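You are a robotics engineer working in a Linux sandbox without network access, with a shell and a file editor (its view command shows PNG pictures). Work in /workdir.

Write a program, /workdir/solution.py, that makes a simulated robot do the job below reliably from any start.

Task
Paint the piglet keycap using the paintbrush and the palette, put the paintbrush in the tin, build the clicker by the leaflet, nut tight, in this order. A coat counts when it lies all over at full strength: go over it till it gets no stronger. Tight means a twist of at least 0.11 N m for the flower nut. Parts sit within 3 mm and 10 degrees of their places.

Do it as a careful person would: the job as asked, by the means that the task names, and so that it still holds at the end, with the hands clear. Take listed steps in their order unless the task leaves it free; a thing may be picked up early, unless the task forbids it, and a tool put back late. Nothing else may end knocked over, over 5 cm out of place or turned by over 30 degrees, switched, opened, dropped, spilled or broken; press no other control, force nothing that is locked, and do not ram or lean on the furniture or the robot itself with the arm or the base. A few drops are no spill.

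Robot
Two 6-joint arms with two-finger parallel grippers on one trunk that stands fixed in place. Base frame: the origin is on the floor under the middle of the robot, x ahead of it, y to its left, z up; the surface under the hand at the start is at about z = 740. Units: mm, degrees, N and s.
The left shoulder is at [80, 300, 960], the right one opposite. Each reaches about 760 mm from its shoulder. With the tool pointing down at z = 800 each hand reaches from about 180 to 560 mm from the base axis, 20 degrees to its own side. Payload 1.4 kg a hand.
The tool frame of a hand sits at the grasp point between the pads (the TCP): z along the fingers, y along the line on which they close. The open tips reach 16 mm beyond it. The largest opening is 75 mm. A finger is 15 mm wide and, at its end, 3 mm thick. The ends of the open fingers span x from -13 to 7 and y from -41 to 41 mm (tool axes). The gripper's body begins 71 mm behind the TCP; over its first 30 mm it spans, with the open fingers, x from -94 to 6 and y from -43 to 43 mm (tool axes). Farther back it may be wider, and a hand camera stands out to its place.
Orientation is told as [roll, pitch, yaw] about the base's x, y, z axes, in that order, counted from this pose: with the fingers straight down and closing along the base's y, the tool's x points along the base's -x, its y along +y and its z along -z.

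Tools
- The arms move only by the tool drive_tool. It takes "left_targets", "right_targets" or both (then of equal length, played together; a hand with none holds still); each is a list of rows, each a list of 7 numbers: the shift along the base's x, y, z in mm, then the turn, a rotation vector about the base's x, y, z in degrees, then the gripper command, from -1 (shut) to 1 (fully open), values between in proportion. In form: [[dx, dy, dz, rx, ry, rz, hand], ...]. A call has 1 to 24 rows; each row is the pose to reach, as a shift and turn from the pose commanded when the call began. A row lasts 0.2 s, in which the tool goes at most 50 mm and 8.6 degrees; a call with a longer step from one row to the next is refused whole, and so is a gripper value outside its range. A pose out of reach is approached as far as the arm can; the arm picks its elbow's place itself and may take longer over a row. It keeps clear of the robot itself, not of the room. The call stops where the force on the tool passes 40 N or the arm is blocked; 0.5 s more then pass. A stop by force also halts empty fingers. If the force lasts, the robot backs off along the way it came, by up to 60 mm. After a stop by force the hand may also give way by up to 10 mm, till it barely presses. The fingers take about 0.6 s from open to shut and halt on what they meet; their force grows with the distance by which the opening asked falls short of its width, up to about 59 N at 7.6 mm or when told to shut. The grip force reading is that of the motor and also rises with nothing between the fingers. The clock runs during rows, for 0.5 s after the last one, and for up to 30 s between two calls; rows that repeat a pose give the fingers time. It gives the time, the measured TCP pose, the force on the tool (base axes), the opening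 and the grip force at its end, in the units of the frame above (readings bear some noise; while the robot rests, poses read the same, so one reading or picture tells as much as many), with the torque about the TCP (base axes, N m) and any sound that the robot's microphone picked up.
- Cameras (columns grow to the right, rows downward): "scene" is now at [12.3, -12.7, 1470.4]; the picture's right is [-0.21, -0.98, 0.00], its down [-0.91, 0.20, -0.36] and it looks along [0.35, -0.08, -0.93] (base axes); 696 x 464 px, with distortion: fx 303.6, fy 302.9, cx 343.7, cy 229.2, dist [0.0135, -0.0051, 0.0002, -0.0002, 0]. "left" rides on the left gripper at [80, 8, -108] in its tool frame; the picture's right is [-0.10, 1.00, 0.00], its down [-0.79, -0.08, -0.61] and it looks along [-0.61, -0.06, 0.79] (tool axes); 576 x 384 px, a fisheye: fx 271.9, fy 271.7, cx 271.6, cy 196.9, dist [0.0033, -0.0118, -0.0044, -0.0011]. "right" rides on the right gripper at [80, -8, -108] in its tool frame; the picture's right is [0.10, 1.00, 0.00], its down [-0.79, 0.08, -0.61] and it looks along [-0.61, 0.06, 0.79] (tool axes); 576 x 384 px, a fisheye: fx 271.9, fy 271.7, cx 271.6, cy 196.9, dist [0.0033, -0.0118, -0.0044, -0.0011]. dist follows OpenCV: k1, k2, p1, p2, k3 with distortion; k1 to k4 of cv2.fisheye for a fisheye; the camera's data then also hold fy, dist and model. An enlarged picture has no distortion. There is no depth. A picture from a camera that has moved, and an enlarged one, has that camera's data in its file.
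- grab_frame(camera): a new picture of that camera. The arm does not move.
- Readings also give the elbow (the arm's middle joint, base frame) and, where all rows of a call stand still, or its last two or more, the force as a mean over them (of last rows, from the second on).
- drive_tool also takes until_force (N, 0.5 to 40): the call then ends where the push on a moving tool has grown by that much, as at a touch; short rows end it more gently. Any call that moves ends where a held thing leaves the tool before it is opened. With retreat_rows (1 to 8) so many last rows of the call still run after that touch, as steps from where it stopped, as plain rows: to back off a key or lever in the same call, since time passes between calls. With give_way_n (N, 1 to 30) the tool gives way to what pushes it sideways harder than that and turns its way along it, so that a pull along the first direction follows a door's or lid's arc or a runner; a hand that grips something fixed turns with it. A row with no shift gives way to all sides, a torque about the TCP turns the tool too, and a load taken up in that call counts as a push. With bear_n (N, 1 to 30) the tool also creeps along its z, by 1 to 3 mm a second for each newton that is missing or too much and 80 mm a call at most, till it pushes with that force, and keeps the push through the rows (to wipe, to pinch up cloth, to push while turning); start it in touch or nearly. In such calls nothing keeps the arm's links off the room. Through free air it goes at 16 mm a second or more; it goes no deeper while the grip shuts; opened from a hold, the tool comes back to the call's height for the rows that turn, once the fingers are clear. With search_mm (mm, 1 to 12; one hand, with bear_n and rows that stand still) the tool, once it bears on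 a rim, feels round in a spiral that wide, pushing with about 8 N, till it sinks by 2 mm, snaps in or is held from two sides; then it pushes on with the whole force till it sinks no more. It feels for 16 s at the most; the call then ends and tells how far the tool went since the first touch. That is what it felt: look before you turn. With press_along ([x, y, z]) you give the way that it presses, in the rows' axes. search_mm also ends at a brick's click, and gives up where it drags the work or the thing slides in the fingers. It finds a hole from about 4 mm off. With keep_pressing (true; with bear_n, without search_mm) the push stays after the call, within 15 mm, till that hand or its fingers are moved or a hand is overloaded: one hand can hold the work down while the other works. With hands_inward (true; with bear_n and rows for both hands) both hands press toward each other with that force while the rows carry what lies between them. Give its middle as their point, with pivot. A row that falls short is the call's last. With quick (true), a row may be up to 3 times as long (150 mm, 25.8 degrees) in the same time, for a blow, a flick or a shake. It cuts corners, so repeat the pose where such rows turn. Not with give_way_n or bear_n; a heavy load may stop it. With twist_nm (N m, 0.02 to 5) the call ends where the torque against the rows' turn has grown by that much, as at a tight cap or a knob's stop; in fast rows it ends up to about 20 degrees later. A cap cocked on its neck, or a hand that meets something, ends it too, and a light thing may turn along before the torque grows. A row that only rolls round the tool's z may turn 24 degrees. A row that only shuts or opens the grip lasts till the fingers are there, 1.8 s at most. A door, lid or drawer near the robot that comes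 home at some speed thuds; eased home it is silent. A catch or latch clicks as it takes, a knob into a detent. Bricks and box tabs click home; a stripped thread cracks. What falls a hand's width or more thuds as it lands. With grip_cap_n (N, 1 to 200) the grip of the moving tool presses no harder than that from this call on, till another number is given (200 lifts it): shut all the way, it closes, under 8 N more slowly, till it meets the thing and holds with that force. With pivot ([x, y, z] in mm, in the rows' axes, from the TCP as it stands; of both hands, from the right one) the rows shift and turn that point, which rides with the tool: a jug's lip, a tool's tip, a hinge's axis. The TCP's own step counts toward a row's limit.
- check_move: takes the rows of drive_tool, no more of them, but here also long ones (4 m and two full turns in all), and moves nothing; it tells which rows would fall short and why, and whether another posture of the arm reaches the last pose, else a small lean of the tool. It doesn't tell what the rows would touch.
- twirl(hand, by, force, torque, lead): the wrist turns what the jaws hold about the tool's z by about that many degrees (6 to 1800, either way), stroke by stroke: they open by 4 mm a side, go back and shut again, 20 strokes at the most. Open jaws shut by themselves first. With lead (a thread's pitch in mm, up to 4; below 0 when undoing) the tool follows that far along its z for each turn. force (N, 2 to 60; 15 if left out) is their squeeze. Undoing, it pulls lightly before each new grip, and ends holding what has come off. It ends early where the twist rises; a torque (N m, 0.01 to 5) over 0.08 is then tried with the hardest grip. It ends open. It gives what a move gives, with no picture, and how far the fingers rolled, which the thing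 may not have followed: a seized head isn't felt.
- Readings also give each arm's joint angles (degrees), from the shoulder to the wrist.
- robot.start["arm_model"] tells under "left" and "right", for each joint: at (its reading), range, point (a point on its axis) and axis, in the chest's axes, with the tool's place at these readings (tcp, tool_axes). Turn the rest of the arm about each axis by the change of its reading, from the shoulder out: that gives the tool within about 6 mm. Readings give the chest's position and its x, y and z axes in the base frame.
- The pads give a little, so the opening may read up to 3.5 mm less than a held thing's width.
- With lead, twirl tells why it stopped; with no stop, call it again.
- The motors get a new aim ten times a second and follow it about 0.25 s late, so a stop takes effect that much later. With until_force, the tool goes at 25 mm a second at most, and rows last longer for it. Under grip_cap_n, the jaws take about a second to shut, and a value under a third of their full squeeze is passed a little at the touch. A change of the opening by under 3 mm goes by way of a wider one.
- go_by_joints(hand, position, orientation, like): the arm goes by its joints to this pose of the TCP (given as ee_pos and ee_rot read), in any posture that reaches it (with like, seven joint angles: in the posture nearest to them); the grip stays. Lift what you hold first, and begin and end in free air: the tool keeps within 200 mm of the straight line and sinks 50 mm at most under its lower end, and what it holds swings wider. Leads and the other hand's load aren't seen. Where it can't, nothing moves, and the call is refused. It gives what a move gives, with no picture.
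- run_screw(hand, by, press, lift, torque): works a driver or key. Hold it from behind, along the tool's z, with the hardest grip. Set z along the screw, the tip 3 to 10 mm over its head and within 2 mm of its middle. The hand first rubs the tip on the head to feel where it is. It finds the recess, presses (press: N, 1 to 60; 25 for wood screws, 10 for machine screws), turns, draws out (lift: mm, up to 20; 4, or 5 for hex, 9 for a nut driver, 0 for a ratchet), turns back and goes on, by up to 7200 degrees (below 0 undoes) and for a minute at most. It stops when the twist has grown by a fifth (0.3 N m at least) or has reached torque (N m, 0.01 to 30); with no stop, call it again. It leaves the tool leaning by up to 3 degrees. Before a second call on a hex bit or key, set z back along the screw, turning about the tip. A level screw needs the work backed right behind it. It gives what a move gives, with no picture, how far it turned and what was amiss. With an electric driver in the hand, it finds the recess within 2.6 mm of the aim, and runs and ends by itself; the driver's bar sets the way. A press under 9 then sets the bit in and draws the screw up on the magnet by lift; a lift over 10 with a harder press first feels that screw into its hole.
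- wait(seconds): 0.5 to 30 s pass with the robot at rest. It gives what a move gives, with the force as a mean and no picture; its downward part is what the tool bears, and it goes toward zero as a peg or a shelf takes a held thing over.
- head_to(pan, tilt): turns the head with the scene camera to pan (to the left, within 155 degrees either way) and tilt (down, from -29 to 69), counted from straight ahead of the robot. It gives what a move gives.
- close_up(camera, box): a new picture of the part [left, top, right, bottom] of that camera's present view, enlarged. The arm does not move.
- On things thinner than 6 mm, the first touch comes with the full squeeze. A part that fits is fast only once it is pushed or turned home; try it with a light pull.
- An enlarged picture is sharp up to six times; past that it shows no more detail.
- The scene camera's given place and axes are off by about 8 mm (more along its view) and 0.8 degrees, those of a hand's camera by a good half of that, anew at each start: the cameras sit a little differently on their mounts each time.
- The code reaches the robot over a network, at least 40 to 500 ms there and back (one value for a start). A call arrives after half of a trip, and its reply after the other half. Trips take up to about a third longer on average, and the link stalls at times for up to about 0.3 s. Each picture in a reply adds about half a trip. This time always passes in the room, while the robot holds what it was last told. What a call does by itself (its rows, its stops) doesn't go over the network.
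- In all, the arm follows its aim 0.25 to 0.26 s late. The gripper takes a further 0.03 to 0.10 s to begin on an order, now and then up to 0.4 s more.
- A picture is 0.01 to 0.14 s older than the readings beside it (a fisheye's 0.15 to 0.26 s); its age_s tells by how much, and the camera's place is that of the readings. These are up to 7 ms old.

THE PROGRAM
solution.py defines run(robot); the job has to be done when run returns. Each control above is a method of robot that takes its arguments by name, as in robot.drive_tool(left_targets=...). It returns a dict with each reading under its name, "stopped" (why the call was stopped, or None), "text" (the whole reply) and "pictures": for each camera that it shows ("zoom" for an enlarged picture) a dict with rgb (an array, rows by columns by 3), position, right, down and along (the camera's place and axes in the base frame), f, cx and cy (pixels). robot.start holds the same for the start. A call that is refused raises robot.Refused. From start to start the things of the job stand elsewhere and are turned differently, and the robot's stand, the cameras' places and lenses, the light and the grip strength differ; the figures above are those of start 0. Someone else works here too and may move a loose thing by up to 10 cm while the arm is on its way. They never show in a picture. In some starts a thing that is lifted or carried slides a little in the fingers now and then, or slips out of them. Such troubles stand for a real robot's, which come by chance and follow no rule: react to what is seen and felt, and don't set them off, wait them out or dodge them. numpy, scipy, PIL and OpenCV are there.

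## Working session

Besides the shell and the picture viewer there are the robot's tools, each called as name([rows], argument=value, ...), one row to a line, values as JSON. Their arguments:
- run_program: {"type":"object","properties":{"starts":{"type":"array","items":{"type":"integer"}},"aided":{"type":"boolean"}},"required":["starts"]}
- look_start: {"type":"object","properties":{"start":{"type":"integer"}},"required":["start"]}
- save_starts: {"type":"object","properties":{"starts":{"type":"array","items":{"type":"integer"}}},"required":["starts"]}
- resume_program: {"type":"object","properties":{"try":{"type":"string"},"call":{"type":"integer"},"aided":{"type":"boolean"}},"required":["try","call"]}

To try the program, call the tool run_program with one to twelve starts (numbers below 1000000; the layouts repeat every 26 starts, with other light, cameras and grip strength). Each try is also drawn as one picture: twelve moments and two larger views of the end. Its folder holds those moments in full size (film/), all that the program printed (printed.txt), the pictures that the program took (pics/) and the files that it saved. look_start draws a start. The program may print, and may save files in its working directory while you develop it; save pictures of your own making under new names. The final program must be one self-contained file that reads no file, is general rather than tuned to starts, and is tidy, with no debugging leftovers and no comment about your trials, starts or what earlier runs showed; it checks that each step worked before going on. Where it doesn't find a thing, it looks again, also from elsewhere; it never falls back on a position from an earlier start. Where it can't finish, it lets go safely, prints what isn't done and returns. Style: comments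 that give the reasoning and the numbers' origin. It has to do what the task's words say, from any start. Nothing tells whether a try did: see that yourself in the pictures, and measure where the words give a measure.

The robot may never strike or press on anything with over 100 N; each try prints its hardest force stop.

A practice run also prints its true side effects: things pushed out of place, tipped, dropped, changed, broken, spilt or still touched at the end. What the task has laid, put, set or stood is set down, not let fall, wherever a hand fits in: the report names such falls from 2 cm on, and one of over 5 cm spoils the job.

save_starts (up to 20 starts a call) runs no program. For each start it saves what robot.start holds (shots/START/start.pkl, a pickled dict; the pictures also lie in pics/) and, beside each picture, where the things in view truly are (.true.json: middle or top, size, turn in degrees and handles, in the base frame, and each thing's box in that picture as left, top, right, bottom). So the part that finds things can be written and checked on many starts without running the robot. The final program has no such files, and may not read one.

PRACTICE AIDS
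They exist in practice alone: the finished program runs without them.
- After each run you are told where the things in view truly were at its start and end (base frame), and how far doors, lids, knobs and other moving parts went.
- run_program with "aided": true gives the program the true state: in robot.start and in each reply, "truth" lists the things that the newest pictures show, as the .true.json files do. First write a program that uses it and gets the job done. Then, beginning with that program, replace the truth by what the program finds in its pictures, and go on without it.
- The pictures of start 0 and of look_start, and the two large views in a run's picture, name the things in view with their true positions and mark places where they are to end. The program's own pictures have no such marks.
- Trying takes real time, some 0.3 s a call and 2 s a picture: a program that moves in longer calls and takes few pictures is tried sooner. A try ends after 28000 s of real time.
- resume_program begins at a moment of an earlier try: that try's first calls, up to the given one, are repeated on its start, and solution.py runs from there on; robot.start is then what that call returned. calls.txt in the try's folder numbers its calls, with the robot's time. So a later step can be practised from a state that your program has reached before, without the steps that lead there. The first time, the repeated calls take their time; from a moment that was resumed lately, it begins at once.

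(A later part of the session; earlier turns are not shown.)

```bash
cd /workdir; cat src/p4* src/p5*
```

```text
# ---------------------------------------------------------------------------------------------
# Where everything is. The motors' readings and the cameras' mounts are off by some degrees and
# millimetres, so these errors are estimated together with the things' places from every look.
# ---------------------------------------------------------------------------------------------

class Estimate:
    """An iterated Kalman filter over named groups of numbers."""

    def __init__(self):
        self.slots, self.mean, self.covariance = {}, np.zeros(0), np.zeros((0, 0))

    def __getitem__(self, key):
        return self.mean[self.slots[key]]

    def start(self, key, value, spread):
        if key not in self.slots:
            self.slots[key] = len(self.mean) + np.arange(len(spread))
            self.mean = np.pad(self.mean, (0, len(spread)))
            self.covariance = np.pad(self.covariance, (0, len(spread)))
        self.loosen(key, spread, keep=0.0)
        self.mean[self.slots[key]] = value

    def loosen(self, key, spread, keep=1.0):
        slots = self.slots[key]
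        self.mean[slots] *= keep
        self.covariance[slots] *= keep
        self.covariance[:, slots] *= keep
        self.covariance[slots, slots] += np.square(spread)

    def slope(self, function, keys):
        value = function()
        slope = np.zeros((len(value), len(self.mean)))
        for slot in np.concatenate([self.slots[key] for key in keys]):
            self.mean[slot] += 0.01
            slope[:, slot] = (function() - value) / 0.01
            self.mean[slot] -= 0.01
        return value, slope

    def doubt(self, function, keys):
        """The function's value and its covariance."""
        value, slope = self.slope(function, keys)
        return value, slope @ self.covariance @ slope.T

    def update(self, miss, keys, noise):
        """Take in a measurement; miss() tells by how much the estimate disagrees with it."""
        before = self.mean.copy()
        for _ in range(3):
            value, slope = self.slope(miss, keys)
            spread = slope @ self.covariance
            gain = np.linalg.solve(spread @ slope.T + noise, spread).T
            self.mean = before - gain @ (value + slope @ (before - self.mean))
        self.covariance = self.covariance - gain @ spread
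        self.covariance = (self.covariance + self.covariance.T) / 2


SAG = np.array([0.12, 0.2, 0.2, 0.25, 0.2, 0.25])   # the joints' error that changes with posture
SAG_RANGE = 35.0                                    # degrees of travel over which it does so
TABLE_MIDDLE, TABLE_HALF = np.array([450.0, 0.0]), (340, 620)       # all that the arms can reach


class Senses:
    """The robot's readings and pictures, and what follows from them."""

    def __init__(self, robot):
        self.robot, self.reading = robot, robot.start
        self.kinds = dict(KINDS)
        self.lifts = {}         # the things that lie about, with their height over the table
        self.loads = {}         # hand: the thing in it and its pose in that hand's camera
        self.lenses = {eye: View(picture) for eye, picture in robot.start["pictures"].items()}
        self.mounts = {side: inv(self.read(side)) @ self.lenses[side].given for side in SIDE}
        self.scene_given = self.lenses["scene"].given
        self.last_posture = {}
        self.state = Estimate()
        self.state.start("scene", 0, (8, 8, 18, 0.8, 0.8, 0.8))
        for side in SIDE:
            self.state.start((side, "offsets"), 0, np.full(6, 2.0))
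            self.state.start((side, "sag"), 0, SAG)
            self.state.start((side, "mount"), 0, (3, 3, 8, 0.4, 0.4, 0.4))
            self.last_posture[side] = inverse(side, self.read(side))

    def call(self, control, **arguments):
        self.reading = getattr(self.robot, control)(**arguments)
        return self.reading

    def read(self, side):
        """The tool's pose by the motors."""
        roll, pitch, yaw = self.reading[side + "_ee_rot"]
        return at(*self.reading[side + "_ee_pos"]) @ rz(yaw) @ ry(pitch) @ rx(roll) @ DOWN

    def width(self, side):
        return self.reading[side + "_grip_width"]

    def joint_error(self, side):
        return self.state[side, "offsets"] + self.state[side, "sag"]

    def joints(self, side, read=None):
        return inverse(side, self.read(side) if read is None else read) + self.joint_error(side)

    def tool(self, side, read=None):
        """The tool's true pose."""
        return forward(side, self.joints(side, read))

    def mount(self, side):
        return self.mounts[side] @ to_pose(self.state[side, "mount"])

    def camera(self, eye, view=None):
        """The camera's true pose, now or when it took `view`."""
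        if eye == "scene":
            return self.scene_given @ to_pose(self.state["scene"])
        read = None if view is None else view.given @ inv(self.mounts[eye])
        return self.tool(eye, read) @ self.mount(eye)

    def errors(self, eye):
        return ["scene"] if eye == "scene" else [(eye, "offsets"), (eye, "sag"), (eye, "mount")]

    def place(self, name):
        return up(self.lifts[name]) @ on_table(*self.state[name])

    def note_place(self, name, pose, lift=0.0, spread=(40, 40, 20)):
        """Start a thing's estimate anew, as a rule so loosely that the next look decides."""
        self.lifts[name] = lift
        self.state.start(name, (pose[0, 3], pose[1, 3], yaw_of(pose)), spread)

    def hold(self, side):
        """The held thing's pose in the tool's frame."""
        return self.mount(side) @ self.loads[side][1]

    def picture(self, eye, points=None, margin=8.0):
        """A picture enlarged on points in the camera's frame, or a whole one."""
        lens, saturation = self.lenses[eye], 1.0 if eye == "scene" else HAND_SATURATION
        if points is not None:
            pixels = lens.project(points)
            low, high = pixels.min(0), pixels.max(0)
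            aspect = np.array([1.5 if eye == "scene" else 1.0, 1.0])
            side = ((high - low + 2 * margin * lens.f / norm(points).min()) / aspect).max()
            size = aspect * max(side, lens.size[0] / 6 / aspect[0])     # sharp up to six times
            if size[1] < 0.7 * lens.size[1]:
                low = np.clip((low + high - size) / 2, 0, lens.size - size)
                reply = self.robot.close_up(camera=eye, box=[*map(float, np.r_[low, low + size])])
                return View(reply["pictures"]["zoom"], saturation, lens.table)
        return View(self.robot.grab_frame(camera=eye)["pictures"][eye], saturation, lens.table)

    def screens(self, eye, with_load=True):
        """The fingers and their load, which hide things from the hand's camera."""
        if eye == "scene":
            return []
        screens = [apply(inv(self.mount(eye)), solid) for solid in finger_solids(self.width(eye))]
        if with_load and eye in self.loads:
            name, pose = self.loads[eye]
            screens.append(apply(pose, self.kinds[name].shape.points()))
        return screens

    def find_fingers(self, side):
        """Fix the hand's camera to its open fingers."""
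        shape, tips = fingers_shape(self.width(side)), (FINGER_FRONT, 0, FINGER[0][0])
        guess = inv(self.mount(side))
        view = self.picture(side, apply(guess, shape.points()), 10)
        fit = max((Fit(view, shape, guess @ at(x, y, 0), (8, 8, 8, 0.3, 0.3, 0.3), 5)
                   for x in (-6, 0, 6) for y in (-5, 0, 5)), key=lambda fit: fit.share)
        self.log("fingers", side, fit.share, gap(inv(guess), inv(fit.pose)), fit=fit)  #D
        if fit.share < 0.55:
            return False
        self.state.update(lambda: apply(inv(self.mount(side)), tips) - apply(fit.pose, tips),
                          [(side, "mount")], np.diag([0.15, 0.3, 0.5]) ** 2)
        return True

    def allow_for_travel(self, eye):
        """What earlier looks told of the joints' sag fades as the arm moves away."""
        if eye != "scene":
            posture = inverse(eye, self.read(eye))
            keep = 0.98 * np.exp(-0.5 * (norm(posture - self.last_posture[eye]) / SAG_RANGE) ** 2)
            self.state.loosen((eye, "sag"), SAG * np.sqrt(1 - keep ** 2), keep)
            self.last_posture[eye] = posture

    def expect(self, eye, name):
        """A thing's pose in the camera's frame, and how far off that may be."""
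        guess = inv(self.camera(eye)) @ self.place(name)
        _, covariance = self.state.doubt(lambda: gap(self.camera(eye) @ guess, self.place(name)),
                                         self.errors(eye) + [name])
        return guess, np.sqrt(np.diag(covariance))

    def take_in(self, eye, name, fit):
        """Add a sighting to the estimate, unless the thing does not lie flat on the table."""
        keys, period = self.errors(eye) + [name], self.kinds[name].period
        seen = self.camera(eye, fit.view) @ fit.pose
        spin = (self.state[name][2] - yaw_of(seen)) / period
        pose = fit.pose @ rz(period * round(spin))
        noise = fit.covariance + np.diag([0.1, 0.1, 0.25, 0.15, 0.15, 0.1]) ** 2
        if name == "brush":
            noise[3, 3] += 100          # a round rod does not show its roll

        def miss():
            return gap(self.camera(eye, fit.view) @ pose, self.place(name))

        def surprise():
            value, covariance = self.state.doubt(miss, keys)
            return value @ np.linalg.solve(covariance + noise, value)

        self.log("see", eye, name, f"share {fit.share:.2f} seen {fit.seen:.2f} chi {surprise():.0f}", miss(), np.sqrt(np.diag(noise)), fit=fit, sight=(eye, name, pose, noise))  #D
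        if surprise() > 25:         # beyond chance for six numbers: the thing has been moved
            self.note_place(name, self.camera(eye, fit.view) @ pose, self.lifts[name])
            if surprise() > 60:
                return False
        self.state.update(miss, keys, noise)
        return True

    def look_at(self, eye, name):
        """Look at a thing where it is thought to be; whether it is there."""
        kind = self.kinds[name]
        self.allow_for_travel(eye)
        self.state.loosen(name, (0.4, 0.4, 0.3))
        guess, spread = self.expect(eye, name)
        reach = np.clip(2.5 * spread[:3].max(), 3, 6)
        view = self.picture(eye, apply(guess, kind.corners()), 6 + 2 * min(spread[:3].max(), 12))
        guess = inv(self.camera(eye, view)) @ self.place(name)
        fit = Fit(view, kind.shape, guess, 3 * spread + (2, 2, 1, 0.5, 0.5, 3), reach,
                  self.screens(eye))
        if name == "brush" and (end := ferrule_ends(view, fit.pose)[0]) is not None:
            slide = apply(inv(fit.pose), end)[0] - FERRULE[0, 0]
            fit = Fit(view, kind.shape, fit.pose @ at(slide, 0, 0), (1, 3, 3, 0.5, 1, 3), 1,
                      self.screens(eye))
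            self.log("slide", slide, *ferrule_ends.debug)  #D
        if fit.share >= 0.5 and fit.count >= 30:
            if name not in CAPS or read_face(view, fit.pose)[:2] == (name, 0):
                return self.take_in(eye, name, fit)
        self.log("not there", eye, name, fit.share, fit.count, spread, fit=fit)  #D
        return False

    def look_for(self, eye, names, middle=TABLE_MIDDLE, half=TABLE_HALF, wide=None):
        """Search a part of the table for a thing, or for several caps; those not found."""
        missing, kind = list(names), self.kinds[names[0]]
        wide = wide or self.picture(eye)
        self.allow_for_travel(eye)
        for lift in kind.lifts:
            for place in search(wide, self.camera(eye, wide), kind, middle, half,
                                4 + 3 * len(names), lift):
                if any(self.covers(other, place) for other in self.lifts if other not in missing
                       and self.kinds[other].size.max() > 100 and missing != ["brush"]):
                    continue
                guess = inv(self.camera(eye)) @ place
                _, covariance = self.state.doubt(lambda: gap(self.camera(eye) @ guess, place),
                                                 self.errors(eye))
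                spread = 2 * np.sqrt(np.diag(covariance)) + (15, 15, 2, 0.5, 0.5, 15)
                view = self.picture(eye, apply(guess, kind.corners()), 25)
                ways = kind.others
                if ways is EITHER_WAY and names[0] in self.lifts:
                    # A part of it looks much the same either way round, and a push does not
                    # turn it end for end.
                    ways = [way for way in ways if (place @ way)[:2, 0] @ self.place(names[0])[:2, 0] > 0]
                name, fit = identify(view, names[0], self.kinds, [guess @ way for way in ways],
                                     spread, self.screens(eye))
                self.log("candidate", eye, names[0], name, place[:2, 3], f"{fit.share:.2f} {fit.count}", fit.match if name in CAPS else identify.shares, fit=fit)  #D
                if name in missing and fit.share >= 0.5 and fit.count >= 30:
                    if self.lifts.get(name) != lift:
                        self.note_place(name, self.camera(eye, view) @ fit.pose, lift)
                    if self.take_in(eye, name, fit):
                        missing.remove(name)
                if not missing:
                    return []
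        return missing

    def covers(self, name, pose):
        """Whether a place lies within a thing's footprint, or behind the leaflet's foot."""
        x, y, _ = apply(inv(self.place(name)), pose[:3, 3])
        if name == "leaflet":
            return x > 0 and abs(y) < 230
        length, width, _ = self.kinds[name].size
        return abs(x) < length / 2 and abs(y) < width / 2


# ---------------------------------------------------------------------------------------------
# Moving the arms clear of things
# ---------------------------------------------------------------------------------------------

# The hand as balls (x, y, z, radius in the tool's frame): the gripper's round body, its motor and
# the wrist about the roll axis, then the camera and its stalk.
HAND_BALLS = np.array(
    [(-44 + 34 * np.cos(a), 34 * np.sin(a), -78, 18) for a in np.radians(range(0, 360, 45))]
    + [(-44, 0, -118, 36), (-44, 0, -170, 42), (80, 0, -108, 24), (35, 0, -112, 14)])
# The plate that carries the shoulders (middle, half size), as the scene camera shows its edge.
PLATE = (at(0, 0, 860), np.array([155.0, 450.0, 45.0]))
OPEN, SHUT = 75.0, 0.0


def finger_balls(width):
    balls = []
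    for z in (15.6, 9, 2, -6, -16, -28, -40, -53, -66):
        rear, thick = (np.interp(-z, [-row[0] for row in FINGER], [row[k] for row in FINGER])
                       for k in (1, 2))
        balls += [(x, way * (width + thick) / 2, z - min(thick / 2, 1.5), thick / 2)
                  for x in np.linspace(rear, FINGER_FRONT, 3) for way in (1, -1)]
    return np.array(balls)


def box_distances(box, balls):
    """How far each ball is from a box; below nil inside it."""
    pose, half = box
    beyond = np.abs((balls[:, :3] - pose[:3, 3]) @ pose[:3, :3]) - half
    return norm(np.maximum(beyond, 0)) + np.minimum(beyond.max(1), 0) - balls[:, 3]


def arm_balls(side, q, hand):
    """The forearm, the wrist and the balls `hand`, in the base frame."""
    elbow, wrist, tool = arm_frames(side, q)
    links = np.vstack([np.linspace(elbow[:3, 3], wrist[:3, 3], 5), apply(wrist, (50, 0, -74))])
    return np.vstack([np.c_[links, np.full(6, 45)], np.c_[apply(tool, hand[:, :3]), hand[:, 3]]])


def whole_arm(side, q, width):
    return arm_balls(side, q, np.vstack([HAND_BALLS, finger_balls(width)[::5]]))


class Room:
    """What an arm must keep clear of, with a given opening and load."""

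    def __init__(self, side, width, boxes, other_arm, load=None):
        self.side, self.boxes, self.other_arm = side, boxes, other_arm
        self.hand = np.vstack([HAND_BALLS, finger_balls(width)])
        if load is not None:
            self.hand = np.vstack([self.hand, np.c_[load, np.zeros(len(load))]])

    def clearance(self, q):
        balls = arm_balls(self.side, q, self.hand)
        least = min(box_distances(box, balls).min() for box in self.boxes)
        # Only the fingers and their load come near the table.
        body = balls[:len(balls) - len(self.hand) + len(HAND_BALLS)]
        least = min(least, (body[:, 2] - body[:, 3]).min() - TABLE_Z)
        if self.other_arm is not None:
            apart = norm(balls[:, None, :3] - self.other_arm[:, :3])
            least = min(least, (apart - balls[:, 3:] - self.other_arm[:, 3]).min() - 15)
        return least

    def ease(self, *tools):
        """How well the arm can take up all these poses, in mm or degrees to spare."""
        postures = [inverse(self.side, tool) for tool in tools]
        least = min(joint_room(q) for q in postures) - 3        # the readings are off by this
        return least if least <= 0 else min(least, *(self.clearance(q) for q in postures))


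class Arms(Senses):
    """Moves by the true poses that Senses gives."""

    def __init__(self, robot):
        super().__init__(robot)
        self.openings = {side: OPEN for side in SIDE}
        self.fixtures = {"plate": PLATE}
        self.grip_widths = {}       # hand: the opening when it took its load
        self.lost = set()           # things to be searched for before they are used

    def box(self, name, pose=None):
        pose = self.place(name) if pose is None else pose
        if name == "leaflet":       # with 12 mm to spare, since it is light and tips easily
            lean = np.degrees(np.arctan(LEAFLET_LEAN))
            return pose @ ry(lean) @ at(50, 0, 148), np.array([62.0, 222.0, 160.0])
        size = self.kinds[name].size
        return pose @ up(size[2] / 2), size / 2

    def load_points(self, name, hold):
        """Points on the edges of a held thing's box, in the tool's frame."""
        length, width, height = self.kinds[name].size
        xs = np.linspace(-length / 2, length / 2, int(length / 20) + 2)
        return apply(hold, list(itertools.product(xs, (-width / 2, width / 2), (0, height))))

    def boxes(self, ignore=()):
        boxes = {**self.fixtures, **{name: self.box(name) for name in self.lifts}}
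        return [box for name, box in boxes.items() if name not in ignore]

    def room(self, side, width=None, ignore=(), load=None, alone=False, table=False):
        """load: a thing and its pose in the tool's frame. alone: the other arm will make way."""
        boxes = self.boxes(ignore)
        if table:
            boxes.append((up(TABLE_Z - 500), np.array([2000.0, 2000.0, 500.0])))
        other = other_side(side)
        other_arm = None if alone else whole_arm(other, self.joints(other), self.width(other))
        return Room(side, self.width(side) if width is None else width, boxes, other_arm,
                    None if load is None else self.load_points(*load))

    def drive(self, side, shifts, **options):
        """Play rows; a stop that was not asked for is trouble."""
        grip = 2 * self.openings[side] / OPEN - 1
        rows = [[*map(float, shift), float(grip)] for shift in shifts]
        stopped = self.call("drive_tool", **{side + "_targets": rows}, **options)["stopped"]
        if side in self.loads and self.width(side) < self.grip_widths[side] - 4:
            self.lose(side)
        if stopped and not options:
            raise Trouble(f"the {side} arm was stopped: {stopped}")
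        return stopped

    def lose(self, side):
        name, _ = self.loads[side]
        self.note_place(name, self.camera(side) @ self.loads.pop(side)[1])
        self.lost.add(name)
        raise Trouble(f"the {name} slipped out of the {side} hand")

    def open_to(self, side, width):
        if width != self.openings[side]:
            self.openings[side] = min(width, OPEN)
            self.drive(side, np.zeros((2, 6)))

    def aim(self, side, tool):
        """What the motors read when the tool truly has this pose."""
        return forward(side, inverse(side, tool) - self.joint_error(side))

    def shift_to(self, side, tool):
        return shift_between(self.read(side), self.aim(side, tool))

    def trace(self, side, tools, **options):
        """Go through poses, a row each, from the first one, which is where the tool was sent."""
        start, *aims = (self.aim(side, tool) for tool in tools)
        return self.drive(side, [shift_between(start, aim) for aim in aims], **options)

    def rise(self, side, height, step=12.0):
        self.shift(side, np.r_[0, 0, height, 0, 0, 0], step)

    def shift(self, side, shift, step=20.0, rest=2, **options):
        """Go in a straight line, `step` mm a row, and rest for the arm to catch up."""
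        count = int(np.clip(max(norm(shift[:3]) / step, norm(shift[3:]) / 6) + 1, 1, 24 - rest))
        shares = np.minimum(np.arange(1, count + rest + 1) / count, 1)
        return self.drive(side, shares[:, None] * shift, **options)

    def move(self, side, tool, step=20.0, **options):
        return self.shift(side, self.shift_to(side, tool), step, **options)

    def settle(self, side, tool, within=1.0, tries=5):
        """Bring the tool to a pose within so many mm sideways and twice that in height.

        The joints stick and then jump by millimetres, but they lag alike each time they come
        down the same way. So each correction is made in a hop of 10 mm.
        """
        for attempt in range(tries):
            shift = self.shift_to(side, tool)
            miss = max(norm(shift[:2]), abs(shift[2]) / 2, 1.5 * norm(shift[3:]))
            if miss < within and attempt:
                return
            if miss > 10:
                self.shift(side, shift, 10.0)
                continue
            share = 1.0 if miss > 1.5 else 0.7
            self.drive(side, [share * shift + (0, 0, hop, 0, 0, 0)
                              for hop in (10, 10, 7.5, 5, 2.5, 0, 0)])

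    def route(self, side, goal, room):
        """Postures from here to the goal: as low as leaves 15 mm, drawn in if need be."""
        start, best = self.tool(side), None
        ends = [inverse(side, start), inverse(side, goal)]
        for inward, rise in itertools.product((0, 70, 150), (0, 15, 30, 50, 80, 130)):
            height = min(start[2, 3], goal[2, 3]) + rise
            corners = []
            for end, q in zip((start, goal), ends):
                back = apply(rz(q[0]), (-inward, 0, max(0, height - end[2, 3])))
                corners.append(inverse(side, at(*back) @ end))
            if min(map(joint_room, corners)) < min(0, *map(joint_room, ends)):
                continue
            legs = [self.leg(side, a, b) for a, b in
                    zip([ends[0], *corners], [*corners, ends[1]])]
            # The first and last legs need be no freer than their ends are.
            wanted = [min(15, room.clearance(ends[0]) - 1), 15, min(15, room.clearance(ends[1]) - 1)]
            spare = min(room.clearance(q) - need for leg, need in zip(legs, wanted)
                        for q in np.linspace(leg[0], leg[-1], 2 * len(leg)))
            if best is None or spare > best[0]:
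                best = spare, legs
            if spare >= 0:
                break
        self.log("route", side, inward, rise, best and best[0])  #D
        if best is None or best[0] < -9:
            raise Trouble(f"the {side} arm has no free way")
        # Each leg begins with its corner once more, so that the trailing arm does not cut it.
        return [q for leg in best[1] if np.abs(leg[0] - leg[-1]).max() > 0.01 for q in leg]

    @staticmethod
    def leg(side, start, end):
        """Even steps in the joints, within a row's 50 mm and 8.6 degrees."""
        tools = [forward(side, q) for q in np.linspace(start, end, 9)]
        steps = np.array([shift_between(a, b) for a, b in zip(tools, tools[1:])])
        count = int(8 * max(norm(steps[:, :3]).max() / 35, norm(steps[:, 3:]).max() / 7)) + 1
        return np.linspace(start, end, count + 1)

    def travel(self, side, goal):
        load = (self.loads[side][0], self.hold(side)) if side in self.loads else None
        postures = self.route(side, goal, self.room(side, load=load, table=True))
        aims = [forward(side, q - self.joint_error(side)) for q in postures + postures[-1:]]
        start = self.read(side)
        for first in range(1, len(aims), 22):
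            rows = aims[first:first + 22]
            self.drive(side, [shift_between(start, aim) for aim in rows])
            start = rows[-1]

    def park(self, side):
        if norm(self.shift_to(side, parked(side))[:3]) > 60:
            self.travel(side, parked(side))


def parked(side):
    """Swung out to its side, where the arm hides nothing and leaves the other one free."""
    return at(290, 530 * SIDE[side], 930) @ rz(45 * SIDE[side]) @ DOWN


def other_side(side):
    return "left" if side == "right" else "right"
```

```bash
cd /workdir; cat src/p6*
```

```text
# ---------------------------------------------------------------------------------------------
# Finding, picking up and setting down
# ---------------------------------------------------------------------------------------------

class Grasp(NamedTuple):
    """A way to hold a thing, in its frame: the tool's axis goes through (x, 0, height), and the
    lowest corner of the 13 mm wide fingertips lies at the height `tip`."""

    width: float
    height: float
    tip: float
    x: float = 0
    yaw: float = 0
    lean: float = 0

    @property
    def opening(self):
        return self.width + 18

    @property
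    def drawback(self):
        """In mm of ease. Leaning the tool adds reach, but upright and in the middle is surest."""
        return abs(self.lean) / 5 + abs(self.x) / 20

    @functools.cache
    def pose(self):
        slant = np.radians(self.lean)
        beyond = (self.height - self.tip - 6.5 * abs(np.sin(slant))) / np.cos(slant)
        return (at(self.x, 0, self.height) @ rz(self.yaw) @ ry(self.lean) @ DOWN
                @ at(-0.6, 0, beyond - FINGER[0][0]))


def grasps(width, height, tip, xs=(0,), yaws=(0, 180)):
    return [Grasp(width, height, tip, *way)
            for way in itertools.product(xs, yaws, (0, -15, 15, -30, 30, -42))]


QUARTERS = (0, 90, 180, 270)
GRASPS = {
    # The base is taken by its walls or, where there is no room for that, by a switch's housing.
    "base": grasps(48, 12, 7, (0, -25, 25)) + grasps(15.6, 24, 20, SWITCH_X[1:], QUARTERS),
    "cover": grasps(44, 4.5, 1, (17, -21, 55, -59, 85, -90)),
    "nut": grasps(25.5, 9, 3, yaws=range(0, 360, 36)),
    "brush": grasps(8.5, BRUSH_RADIUS, 0.8),
    **{animal: grasps(29, 7, 2, yaws=QUARTERS) for animal in CAPS},
}


def best_shared(first, second):
    """The highest sum of two scores for the same hand and grasp, and these."""
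    return max(((first[key] + second[key], key) for key in first if key in second),
               default=(-np.inf, None))


@functools.cache
def footprint(length, width):
    return np.vstack([rounded(length, width, 1, 15), (0, 0, 0)]) + (0, 0, 5)


def stretch(side, tool):
    """In mm of ease: a stretched arm jumps farther when its joints come unstuck."""
    return max(0, 90 - inverse(side, tool)[2]) / 5


class Hands(Arms):

    def __init__(self, robot):
        super().__init__(robot)
        self.grasps = {}        # hand: how it took its load
        self.table_top = None

    def survey(self):
        """Swing the arms out of the picture and find everything from the head."""
        rows = {side + "_targets": [[*map(float, share * self.shift_to(side, parked(side))), 0.85]
                                    for share in np.minimum(np.arange(1, 13) / 10, 1)]
                for side in SIDE}
        self.openings = {side: 1.85 * OPEN / 2 for side in SIDE}
        self.call("drive_tool", **rows)
        self.call("head_to", pan=0, tilt=62)
        wide = self.picture("scene")
        self.scene_given = wide.given
        for names in (["base"], ["cover"], ["leaflet"], ["tin"], ["palette"], ["brush"], ["nut"],
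                      CAPS):
            self.lost.update(self.look_for("scene", names, wide=wide))
        if self.lifts.get("brush"):
            self.fixtures["rest"] = self.place("brush") @ at(-5, 0, -5), np.array([55, 20, 13.0])
        if "leaflet" in self.lifts:     # it stands at the back of the table, against the wall
            self.fixtures["wall"] = self.place("leaflet") @ at(300, 0, 0), np.array([100, 900, 900])
        self.table_top = self.find_table(wide)

    def find_table(self, wide):
        """The part of the table that is 25 mm or more from its edge, as triangles."""
        rgb, points = wide.plan(inv(self.camera("scene")) @ at(*TABLE_MIDDLE, TABLE_Z),
                                TABLE_HALF, 5)
        inner = cv2.erode((wide.colours(rgb) == "table").astype(np.uint8), np.ones((11, 11)))
        patches = cv2.connectedComponents(inner)[1]
        largest = np.bincount(patches[inner > 0], minlength=2).argmax()
        things = [apply(self.place(name), self.kinds[name].corners()) for name in self.lifts]
        points = np.vstack([points[patches == largest] + (*TABLE_MIDDLE, 0), *things])
        return Delaunay(cv2.convexHull(points[:, :2].astype(np.float32))[:, 0])

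    def vantages(self, side, point, height=110.0):
        """Free poses, best first, from which the hand's camera sees a point past the fingers."""
        room, found = self.room(side, alone=True, table=True), []
        heading = inverse(side, at(*point) @ DOWN)[0]
        for yaw, lean in itertools.product((0, -35, 35, -70, 70), (0, -15, -30)):
            tool = at(*point) @ rz(heading + yaw) @ ry(lean) @ DOWN @ up(-height)
            ease = room.ease(tool)
            if ease > 5:
                found.append((min(ease, 30) + lean / 2 - abs(yaw) / 20, tool))
        return [tool for _, tool in sorted(found, key=lambda entry: -entry[0])]

    def calibrate(self, side):
        """Learn the arm's errors from the large things: they show the table's plane and link the
        hand's camera to the head's."""
        self.find_fingers(side)
        names = [name for name in ("base", "cover", "palette") if name in self.lifts]
        names.sort(key=lambda name: norm(self.state[name][:2] - arm_root(side)[:2, 3]))
        for name in names[:2]:
            poses = self.vantages(side, self.place(name)[:3, 3], 130)
            if poses:
                other = max(poses, key=lambda tool: norm(gap(poses[0], tool)[3:]))
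                for tool in (poses[0], other):
                    self.travel(side, tool)
                    if self.look_for(side, [name], self.state[name][:2], (170, 170)):
                        self.lost.add(name)
                    else:
                        self.lost.discard(name)
                    for near in names:
                        if near != name and self.in_view(side, near):
                            self.look_at(side, near)
        self.park(side)
        self.log("calibrated", side, self.state[side, "offsets"], self.state[side, "mount"], self.state["scene"])  #D

    def in_view(self, eye, name):
        corners = apply(inv(self.camera(eye)) @ self.place(name), self.kinds[name].corners())
        return self.lenses[eye].shows(self.lenses[eye].project(corners)).mean() > 0.7

    def locate(self, name):
        """If a thing is lost, search for it from the head, and then from either hand."""
        if name not in self.lost:
            return
        for side in SIDE:
            self.park(side)
        missing = self.look_for("scene", [name])
        for y, x in itertools.product((120, -120, 340, -340), (310, 480)):
            side = "left" if y > 0 else "right"
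            for tool in self.vantages(side, (x, y, TABLE_Z), 130)[:1] if missing else ():
                self.park(other_side(side))
                self.travel(side, tool)
                missing = self.look_for(side, [name], np.array([x, y]), (170, 170))
        if missing:
            raise Trouble(f"the {name} is nowhere to be seen")
        self.lost.remove(name)

    def confirm(self, side, name):
        """Look at a thing with a hand's camera before acting on its place."""
        before = self.place(name)
        if not self.look_at(side, name) and self.look_for(side, [name], before[:2, 3], (140, 140)):
            self.lost.add(name)
            raise Trouble(f"the {name} is not where it was")
        if norm(gap(before, self.place(name))) > 15:
            raise Trouble(f"the {name} has been moved")

    def approach(self, side, tool):
        """Travel, after sending the other arm away if it is near."""
        other = other_side(side)
        if norm(self.tool(other)[:2, 3] - tool[:2, 3]) < 350:
            self.park(other)
        self.travel(side, tool)

    def come_down(self, side, name, pose, opening):
        """Lower the tool to a pose in a thing's frame, looking at the thing on the way."""
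        def tool(height):
            return up(height) @ self.place(name) @ pose

        close = self.kinds[name].size[2] + 8 - apply(pose, finger_solids(opening)[0])[:, 2].min()
        self.open_to(side, opening)
        self.approach(side, tool(max(close, 50)))
        self.confirm(side, name)
        self.move(side, tool(close), 10.0)
        self.confirm(side, name)
        self.settle(side, tool(close), 1.2)
        self.move(side, tool(0), 4.0)
        self.log("at grasp", side, name, to_six(pose @ DOWN), gap(tool(0), self.tool(side)))  #D

    def grip(self, side, name, grasp):
        self.come_down(side, name, grasp.pose(), grasp.opening)
        self.open_to(side, SHUT)
        if abs(self.width(side) - grasp.width + 0.7) > 3:       # the pads give by 0.7 mm
            raise Trouble(f"the {side} hand did not get hold of the {name}")

    def pick(self, side, name, grasp):
        self.grip(side, name, grasp)
        # The fingers have drawn the thing to their middle and turned it parallel to them.
        hold = inv(self.tool(side)) @ self.place(name)
        hold[1, 3], hold[:3, :3] = 0, inv(grasp.pose())[:3, :3]
        self.loads[side], self.grasps[side] = (name, inv(self.mount(side)) @ hold), grasp
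        self.grip_widths[side] = self.width(side)
        del self.lifts[name]
        self.rise(side, 35, 8.0)
        self.look_in_hand(side)

    def look_in_hand(self, side):
        """Measure how the load sits in the fingers, where it may have slid or turned."""
        name, guess = self.loads[side]
        if name == "brush":
            return self.look_at_brush(side)
        kind, screens = self.kinds[name], self.screens(side, False)
        view = self.picture(side, apply(guess, kind.corners()), 14)
        spread = np.array([2, 2, 2, 3, 3, 3])
        fit = Fit(view, kind.shape, guess, spread, 3, screens)
        if fit.share < 0.6:
            turns = kind.others if name == "nut" else [turn(inv(self.hold(side))[:3, 1] * angle)
                                                       for angle in (0, -12, 12)]
            slide = inv(self.hold(side))[:3, 0]
            fit = max([fit] + [Fit(view, kind.shape, guess @ at(*(x * slide)) @ turned,
                                   3 * spread, 5, screens)
                               for x in (0, -6, 6) for turned in turns], key=lambda fit: fit.share)
        self.log("in hand", side, name, f"{fit.share:.2f} {fit.count}", gap(guess, fit.pose), np.sqrt(np.diag(fit.covariance)), to_six(inv(DOWN) @ self.mount(side) @ fit.pose), fit=fit)  #D
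        if fit.share >= 0.5:
            self.loads[side] = name, fit.pose

    def look_at_brush(self, side):
        """The camera faces the brush square on: the ferrule's near end shows how far it has
        slid, and the far end how far it has swung about the grip."""
        def moved(change):
            return guess @ grip @ ry(change[1]) @ at(change[0], 0, 0) @ inv(grip)

        def misses(change):
            """In mm at the brush; what the picture does not show stays as it was."""
            marks = apply(moved(change), FERRULE)
            return np.hstack([0.05 * change] + [np.cross(mark, unit(end))
                                                for mark, end in zip(marks, ends) if end is not None])

        guess, grip = self.loads[side][1], at(self.grasps[side].x, 0, BRUSH_RADIUS)
        view = self.picture(side, apply(guess, FERRULE), 22)
        ends = ferrule_ends(view, guess)
        self.loads[side] = "brush", moved(least_squares(misses, (0.0, 0.0)).x)
        self.log("brush in hand", gap(guess, self.loads[side][1])[[0, 4]], *ferrule_ends.debug, apply(self.hold(side), (97, 0, 4.4)), view=view)  #D

    def carrying(self, side, pose):
        """The tool's pose that puts its load at `pose`."""
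        return pose @ inv(self.hold(side))

    def load_pose(self, side):
        return self.tool(side) @ self.hold(side)

    def easiest(self, side, choices, ignore=(), via=up(0)):
        """Of (drawback, pose) choices for a load, the one that the arm comes down to best.

        via: a further pose that the load takes on the way, in the frame of the last.
        """
        room, best = self.room(side, self.grasps[side].opening, ignore, alone=True), (-np.inf, None)
        for drawback, pose in choices:
            tool = self.carrying(side, pose)
            if 20 - drawback > best[0]:
                ease = room.ease(tool, up(30) @ tool, self.carrying(side, pose @ via))
                score = min(ease, 20) - drawback - stretch(side, tool)
                if ease > 0 and score > best[0]:
                    best = score, pose
        if best[1] is None:
            raise Trouble(f"the {side} hand cannot take the {self.loads[side][0]} to its place")
        self.log("easiest", side, best[0], to_six(best[1]))  #D
        return best[1]

    def release(self, side):
        del self.loads[side]
        self.open_to(side, self.grasps[side].opening)
        self.rise(side, 35)

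    def put_down(self, side, pose):
        name, _ = self.loads[side]
        self.approach(side, self.carrying(side, up(15) @ pose))
        self.look_in_hand(side)
        self.settle(side, self.carrying(side, up(15) @ pose), 3)
        self.move(side, self.carrying(side, up(-1) @ pose), 4.0)
        self.note_place(name, self.load_pose(side), 0.0, (1.5, 1.5, 3))
        self.release(side)
        self.confirm(side, name)

    def put_aside(self, side):
        name, _ = self.loads[side]
        here = self.load_pose(side)
        spots = self.free_spots(name, here[:2, 3], yaw_of(here) + np.r_[0, -45, 45], 25)
        self.put_down(side, self.easiest(side, [(rank / 30, spot) for rank, spot
                                                in enumerate(itertools.islice(spots, 900))]))

    def is_free(self, name, pose, margin):
        """Whether a thing at `pose` would lie on the table with `margin` round it."""
        points = apply(pose, footprint(*self.kinds[name].size[:2]))
        balls = np.c_[points, np.full(len(points), margin)]
        return (self.table_top.find_simplex(points[:, :2]).min() >= 0
                and all(box_distances(box, balls).min() > 0 for box in self.boxes((name,))))

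    def free_spots(self, name, near, yaws, margin):
        """Free places for a thing, nearest to `near` first."""
        grid = np.mgrid[240:560:20, -360:460:20].reshape(2, -1).T
        spots = (on_table(x, y, yaw) for x, y in grid[norm(grid - near).argsort()] for yaw in yaws)
        return (spot for spot in spots if self.is_free(name, spot, margin))

    def grasp_scores(self, name, pose, keys=None, ignore=()):
        """For each hand and grasp that can hold a thing at `pose`: how well."""
        scores, rooms = {}, {}
        if name == "brush" and self.lifts.get(name):
            ignore = ("rest",)      # the fingers fit between its two forks
        for side, grasp in itertools.product(SIDE, GRASPS[name]) if keys is None else keys:
            if (side, grasp.width) not in rooms:
                rooms[side, grasp.width] = self.room(side, grasp.opening, (name, *ignore),
                                                     alone=True)
            tool = pose @ grasp.pose()
            ease = rooms[side, grasp.width].ease(tool, up(45) @ tool)
            if ease > 0 and pose[2, 3] + grasp.tip > TABLE_Z:
                scores[side, grasp] = min(ease, 15) - grasp.drawback - stretch(side, tool)
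        return scores

    def relay_spot(self, name, here, wanted):
        """Where a thing is best laid so that it can be taken as wanted: score, spot and grasp."""
        keys = [key for scores in (here, wanted) for key in sorted(scores, key=scores.get)[-6:]]
        best = (-np.inf, None, None)
        spots = self.free_spots(name, self.state[name][:2], range(0, 360, 30), 25)
        for spot in itertools.islice(spots, 2500):
            there = {key: min(score + key[1].drawback - 12, 0)
                     for key, score in self.grasp_scores(name, spot, keys).items()}
            (first, key), (second, _) = best_shared(here, there), best_shared(there, wanted)
            if first + second > best[0]:
                best = first + second, spot, key
            if best[0] > max(here.values()) + max(wanted.values()) - 2:
                break
        return best

    def rake(self, name):
        """Draw a thing that no grasp reaches 70 mm nearer, with the fingertips behind it."""
        size, plans = self.kinds[name].size, []
        for side, yaw, lean in itertools.product(SIDE.keys() - self.loads, QUARTERS, (-30, -42)):
            length, width = size[:2] if yaw % 180 == 0 else size[1::-1]
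            opening = min(width - 16, 60)
            behind = length / 2 + 12 + min(size[2], BASE_TOP) * np.tan(np.radians(-lean))
            start = rz(yaw) @ Grasp(0, 2, 2, behind, 0, lean).pose()
            pull = rz(yaw) @ at(-80, 0, 0) @ rz(-yaw)
            place = self.place(name)
            ease = self.room(side, opening, (name,), alone=True).ease(
                place @ start, up(45) @ place @ start, place @ pull @ start)
            if ease > 0 and self.is_free(name, place @ pull, 5):
                plans.append((min(ease, 15) + lean / 5, side, opening, start, pull))
        if not plans:
            raise Trouble(f"the {name} is out of reach")
        _, side, opening, start, pull = max(plans, key=lambda plan: plan[0])
        self.log("rake", side, name, max(plan[0] for plan in plans), to_six(start))  #D
        self.come_down(side, name, start, opening)
        self.move(side, self.place(name) @ pull @ start, 5.0)
        self.shift(side, shift_between(self.place(name) @ pull, self.place(name)) / 10)
        self.rise(side, 45)
        self.note_place(name, self.place(name) @ pull)
        if self.look_for(side, [name], self.state[name][:2], (140, 140)):
            self.lost.add(name)

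    def ways_to_take(self, name, wanted=()):
        """The scores of the free hands' grasps for a thing as it lies."""
        self.locate(name)
        keys = [key for key in {*itertools.product(SIDE, GRASPS[name]), *wanted}
                if key[0] not in self.loads]
        return self.grasp_scores(name, self.place(name), sorted(keys))

    def fetch(self, name, wanted):
        """Have a thing in one of the hands and grasps that are scored in `wanted`; the hand.

        If none of them suits the way it lies or is held, it is first laid elsewhere.
        """
        held = {(side, self.grasps[side]): 0 for side in self.loads if self.loads[side][0] == name}
        for side, _ in held.keys() & wanted.keys():
            return side
        here = held or self.ways_to_take(name, wanted)
        if not here and name != "brush":
            self.rake(name)
            here = self.ways_to_take(name, wanted)
        if not here or not wanted:
            raise Trouble(f"the {name} or its place is out of reach")
        score, key = best_shared(here, wanted)
        # The ease that is worth laying a thing down. A brush on the table is hard to take.
        cost = 40 if name == "brush" else 12
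        if score < max(here.values()) + max(wanted.values()) - cost:
            other, spot, first = self.relay_spot(name, here, wanted)
            self.log("relay", name, score, other, None if spot is None else to_six(spot), first)  #D
            if other - cost > score:
                if not held:
                    self.pick(first[0], name, first[1])
                self.put_down(first[0], spot)
                _, key = best_shared(self.grasp_scores(name, self.place(name), wanted), wanted)
        if key is None:
            raise Trouble(f"no grasp takes the {name} to its place")
        self.pick(key[0], name, key[1])
        return key[0]
```

```bash
cd /workdir; cat src/p7* src/p9*
```

```text
# ---------------------------------------------------------------------------------------------
# Painting. The piglet's top is printed, so its four white walls take the paint. The left hand
# holds the cap up with one wall toward its own camera, which watches the coat grow.
# ---------------------------------------------------------------------------------------------

PAINTER, HOLDER = "right", "left"
# The brush is held like a pen, with its tip in the hand's picture. On its rest the fingers can
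# reach round it; on the table they cannot.
PEN_GRASPS = {(PAINTER, Grasp(8.5, BRUSH_RADIUS, tip, 22, 180, 28)): -tip for tip in (-6.5, 0.8)}
WALL = at(-14.5, 0, CAP_HEIGHT / 2) @ ry(-90)       # x up the wall, y along it, z out of it
# The cap's pose, and the brush's roll on its wall, that leave the joints of both arms most room.
EASEL, BRUSH_ROLL = at(324, 65, 880) @ turn((-20, 35, 77)), 83.0
STAND_OFF = np.array([0.0, 0.0, 30.0])              # from here the brush casts no colour
# The coat grows patch by patch, in two rows of four. It is measured as the rise of ln(red/green),
# which goes in small steps up to 0.08 and then leaps to about 0.16 at full strength.
PATCH_XS, PATCH_YS, FULL_COAT = (-3.3, 3.8), (-10.3, -3.5, 3.3, 9.6), 0.11
TUFT_END_X = -1.5       # where the tuft seems to end on the wall when it reaches both rows
TIN_FLOOR = 4.0


def pointing(tip, heading, dip):
    """The brush with its tip at `tip`, pointing along `heading` and down by `dip`."""
    return at(*tip) @ rz(heading) @ ry(dip) @ at(-BRUSH_TIP, 0, -BRUSH_RADIUS)


def is_wet(view, rgb):
    """Which pixels have the strong pink of the loaded tuft."""
    log = (np.log(rgb + 4) - np.log(TABLE_RGB + 4)) / view.saturation
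    return (log[..., 0] - log[..., 1] > 0.45) & (log[..., 2] - log[..., 1] > 0)


class Painter(Hands):

    def __init__(self, robot):
        super().__init__(robot)
        self.bare_walls = set(QUARTERS)     # each by the yaw of the grasp that shows it
        self.bare_tint = None
        self.aim_point = np.array([0.0, 0.0, -3.0])     # where the tip is sent to on the wall
        self.dip_height = 3.0               # the tuft meets the pool's floor at about 7

    def dip(self):
        """Move the tuft about in the pink pool.

        A push of 4 N across its tip swings the brush in the fingers. So it goes in steeply,
        presses only just, and is moved the way that the fingers hold it best.
        """
        def pool(height=0.0):
            return at(*apply(self.place("palette"), (POOL_X, 0, height)))

        def tool(height, offset=up(0)):
            return self.carrying(PAINTER, pool(height) @ slant @ offset)

        self.locate("palette")
        ahead = at(-20, 0, 45)      # from here the hand's camera sees the palette
        slant = inv(pool()) @ self.easiest(
            PAINTER, [(abs(steep - 62) / 2 + abs(heading) / 40,
                       pool() @ pointing((0, 0, 0), heading, steep))
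                      for steep in (62, 75, 48, 35) for heading in range(-180, 180, 15)],
            ("palette",), ahead)
        self.travel(PAINTER, tool(10, ahead))
        self.confirm(PAINTER, "palette")
        self.look_in_hand(PAINTER)
        self.settle(PAINTER, tool(20), 2)
        self.move(PAINTER, tool(self.dip_height), 3.0)
        self.log("dipped at", apply(inv(self.place("palette")) @ self.load_pose(PAINTER), (BRUSH_TIP, 0, BRUSH_RADIUS)))  #D
        self.trace(PAINTER, [tool(0)] + [tool(2.5, at(0, y, 0)) for y in (0, 4, 7, 0, -4, -7, 0)])
        self.rise(PAINTER, 50)

    def wall(self):
        """The wall that is being painted, in the frame of the holding hand's camera."""
        return self.loads[HOLDER][1] @ rz(self.grasps[HOLDER].yaw) @ WALL

    def brushing(self, tip):
        """The tool's pose that puts the brush square to the wall, its tip at `tip` there."""
        return self.carrying(PAINTER, self.camera(HOLDER) @ self.wall()
                             @ pointing(tip, BRUSH_ROLL, 90))

    def brush_along(self, path):
        self.trace(PAINTER, [self.brushing(tip) for tip in path])

    def wall_picture(self):
        return self.picture(HOLDER, apply(self.loads[HOLDER][1], KINDS["piglet"].corners()), 10)

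    def tints(self):
        """ln(red/green) of the wall's patches."""
        view = self.wall_picture()
        rgb, points = view.plan(self.wall() @ up(COAT), (7, 14), 0.2)
        tint = np.log((rgb[..., 0] * view.table[0] / TABLE_RGB[0] + 1)
                      / (rgb[..., 1] * view.table[1] / TABLE_RGB[1] + 1))
        self.log("wall", np.median((rgb * view.table / TABLE_RGB).reshape(-1, 3), 0), view=view)  #D
        return np.array([[tint[(np.abs(points[..., :2] - (x, y)) < 1).all(-1)].mean()
                          for y in PATCH_YS] for x in PATCH_XS])

    def tuft_end(self):
        """Where the tuft seems to end on the wall, or None if there is no paint on it."""
        view = self.wall_picture()
        rgb, points = view.plan(self.wall(), (24, 14), 0.25)
        # Farther up lies the cap's top with the pink snout.
        wet = (is_wet(view, rgb) & (points[..., 0] < 12)).astype(np.uint8)
        patches = cv2.connectedComponents(cv2.morphologyEx(wet, cv2.MORPH_OPEN, np.ones((7, 7))))[1]
        sizes = np.bincount(patches.ravel(), minlength=2)[1:]
        self.log("tuft", sizes.max(), image=np.where((patches == sizes.argmax() + 1)[..., None], rgb * (0.6, 1, 0.6), rgb)[::-1])  #D
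        if sizes.max() < 300:       # 20 square mm
            return None
        tuft = points[patches == sizes.argmax() + 1]
        end = tuft[:, 0].max()
        return np.array([end, np.median(tuft[tuft[:, 0] > end - 3, 1])])

    def take_aim(self):
        """Find where to send the tip so that it presses lightly on the wall's middle.

        Half a stroke shows how the errors of both arms add up.
        """
        for _ in range(5):
            aim = self.aim_point
            half = [STAND_OFF] + [aim + step for step in (
                (0, -4, 22), (0, -4, 14), (0, -4, 7), (0, -4, 0), (0, -4, 0), (0, 2, 0),
                (0, 7, 0), (0, 7, 0))]
            self.brush_along(half)
            tip = apply(inv(self.camera(HOLDER) @ self.wall()) @ self.load_pose(PAINTER),
                        (BRUSH_TIP, 0, BRUSH_RADIUS))
            seen = self.tuft_end()
            self.brush_along([half[-1], aim + (0, 5, 15), STAND_OFF, STAND_OFF])
            self.log("aim", aim, "tip", tip, "seen", seen)  #D
            if seen is None:
                self.dip_height = max(self.dip_height - 2, -3)
                raise Trouble("no paint is to be seen on the brush")
            # In the air the tip trails by up to 3 mm; a lag of 6.5 mm is a push of about 2 N.
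            self.aim_point = np.array([aim[0] + np.clip(TUFT_END_X - seen[0], -7, 7),
                                       tip[1] - seen[1], max(tip[2] - 6.5, -16)])
            if (np.abs(self.aim_point - aim) < (1.5, 3, 2)).all():
                break

    def stroke_both_ways(self, aim):
        """Two strokes, each from within the wall out over one of its ends."""
        path = [STAND_OFF, aim + (0, -7, 18)]
        for way in (1, -1):
            path += [aim + (0, way * y, z) for y, z in (
                (-7, 8), (-7, 0), (-7, 0), (0, 0), (7, 0), (14, 0), (20, 0), (22, 0), (21, 14),
                (9, 16))]
        self.brush_along(path + [STAND_OFF, STAND_OFF])

    def coat_wall(self):
        """Go over the wall till the coat gets no stronger; whether it is then full all over."""
        aim, strongest, idle = self.aim_point.copy(), np.zeros((2, 4)), 0
        while idle < 4:
            for _ in range(2):
                self.stroke_both_ways(aim)
            coat = self.tints() - self.bare_tint
            gain, strongest = (coat - strongest).max(), np.maximum(strongest, coat)
            idle = 0 if gain > 0.012 else idle + 1
            # Full patches differ by a quarter with the sheen; the others have half at most.
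            full = coat > 0.65 * max(np.median(coat), 0.12)
            self.log("coat", aim, *np.round(1000 * coat).astype(int), idle)  #D
            if full.all() and np.median(coat) > FULL_COAT and gain < 0.025:
                return True
            # Lean toward the row that lags.
            lower, upper = np.minimum(coat, FULL_COAT).mean(1)
            if abs(lower - upper) > 0.012:
                aim[0] = np.clip(aim[0] + 1.5 * np.sign(lower - upper), self.aim_point[0] - 4,
                                 self.aim_point[0] + 4)
            if idle:
                aim[2] = max(aim[2] - 1.5, self.aim_point[2] - 6)
        return False

    def paint_wall(self):
        self.fetch("piglet", {(HOLDER, Grasp(29, 7, 2, 0, yaw, -15)): 0 for yaw in self.bare_walls})
        self.fetch("brush", PEN_GRASPS)
        self.make_way(HOLDER)
        self.dip()
        yaw = self.grasps[HOLDER].yaw
        self.travel(HOLDER, self.carrying(HOLDER, EASEL @ rz(-yaw)))
        self.look_in_hand(HOLDER)
        self.travel(PAINTER, self.brushing(2 * STAND_OFF))
        self.look_in_hand(PAINTER)
        self.move(PAINTER, self.brushing(STAND_OFF), 8.0)
        if self.bare_tint is None:
            self.bare_tint = self.tints()
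        self.take_aim()
        full = self.coat_wall()
        self.brush_along([STAND_OFF * share for share in (1, 1.5, 2, 2.5, 2.5)])
        if not full:
            self.dip_height = max(self.dip_height - 1, -3)
            raise Trouble("the coat has stopped short of full strength")
        self.bare_walls.remove(yaw)
        self.kinds["piglet"] = cap_kind("piglet", set(QUARTERS) - self.bare_walls)

    def make_way(self, side):
        """Keep the cap out of the way between the palette and the wall."""
        if self.tool(side)[1, 3] < 160:
            self.travel(side, at(320, 230, 860) @ DOWN)

    def lay_brush_in_tin(self):
        self.fetch("brush", PEN_GRASPS)
        self.locate("tin")
        self.look_in_hand(PAINTER)
        # The tin is 242 by 62 mm inside, and the round brush may be rolled any way.
        choices = []
        for x, yaw, roll in itertools.product((0, -12, 12), (0, -6, 6, 180, 174, 186),
                                              (0, -15, 15, -30, 30)):
            pose = (self.place("tin") @ at(x, 0, TIN_FLOOR + BRUSH_RADIUS) @ rz(yaw) @ rx(roll)
                    @ up(-BRUSH_RADIUS))
            fingers = apply(self.carrying(PAINTER, pose), np.vstack(finger_solids(26)))
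            lift = max(0, TABLE_Z + TIN_FLOOR + 1 - fingers[:, 2].min())
            choices.append((abs(x) / 6 + 3 * (yaw % 180 != 0) + abs(roll) / 5, up(lift) @ pose))
        bed = inv(self.place("tin")) @ self.easiest(PAINTER, choices, ("tin",))
        self.approach(PAINTER, self.carrying(PAINTER, up(40) @ self.place("tin") @ bed))
        self.confirm(PAINTER, "tin")
        self.look_in_hand(PAINTER)
        self.settle(PAINTER, self.carrying(PAINTER, up(22) @ self.place("tin") @ bed), 2)
        self.move(PAINTER, self.carrying(PAINTER, self.place("tin") @ bed), 4.0)
        self.release(PAINTER)
        self.park(PAINTER)
        if not self.brush_is_in_tin():
            self.lost.add("brush")
            raise Trouble("the brush is not in the tin")

    def brush_is_in_tin(self):
        """Whether most of the red handle, 150 mm long, shows within the tin."""
        tin = inv(self.camera("scene")) @ self.place("tin")
        view = self.picture("scene", apply(tin, KINDS["tin"].corners()))
        rgb, _ = view.plan(tin @ up(TIN_FLOOR + BRUSH_RADIUS), (122, 32), 1.0)
        length = np.isin(view.colours(rgb), REDS).any(1).sum()
        self.log("in tin", length, image=rgb)  #D
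        return length > 100


# ---------------------------------------------------------------------------------------------
# The job
# ---------------------------------------------------------------------------------------------

TRIES = 6


class Job(Builder):

    def steps(self):
        yield "look over the table", self.survey
        for side in SIDE:
            yield f"calibrate the {side} arm", functools.partial(self.calibrate, side)
        for count in ("first", "second", "third", "fourth"):
            yield f"paint the piglet's {count} wall", self.paint_wall
        yield "put the brush in the tin", self.lay_brush_in_tin
        yield "lay the piglet down", self.empty_hands
        yield "make room to build", self.site_base
        yield "put the cover on", self.fit_cover
        yield "put the nut on", self.start_nut
        yield "tighten the nut", self.tighten_nut
        for animal in CAPS:
            yield f"click the {animal} on", functools.partial(self.fit_cap, animal)
        yield "take the hands away", self.withdraw

    def empty_hands(self):
        for side in list(self.loads):
            self.put_aside(side)

    def withdraw(self):
        self.empty_hands()
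        for side in SIDE:
            self.park(side)

    def recover(self):
        """Let go of whatever is not being carried, and lift both hands into free air."""
        for side in SIDE:
            if side not in self.loads and self.openings[side] == SHUT:
                self.open_to(side, max(self.width(side) + 18, 43))
            for _ in range(3):      # a hand that was pressing rises less than it is told to
                missing = TABLE_Z + 80 - self.tool(side)[2, 3]
                if missing > 10:
                    self.rise(side, missing, 8.0)

    def attempt(self, task, step):
        """Do a step, and after trouble take it up again from what is then seen and held."""
        for count in range(TRIES):
            try:
                if count:
                    self.recover()
                self.log("STEP", task)  #D
                step()
                return True
            except (Trouble, self.robot.Refused) as trouble:
                print(f"{task}: {trouble}")
                self.log("TROUBLE", task, trouble)  #D
        return False


def run(robot):
    job = Job(robot)
    steps = list(job.steps())
    while steps and job.attempt(*steps[0]):
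        del steps[0]
        job.done(steps)  #D
    if steps:
        job.attempt("let go", job.recover)
        job.attempt("take the hands away", job.withdraw)
        print("Not done:", "; ".join(task for task, _ in steps))
    else:
        print("Done.")
```

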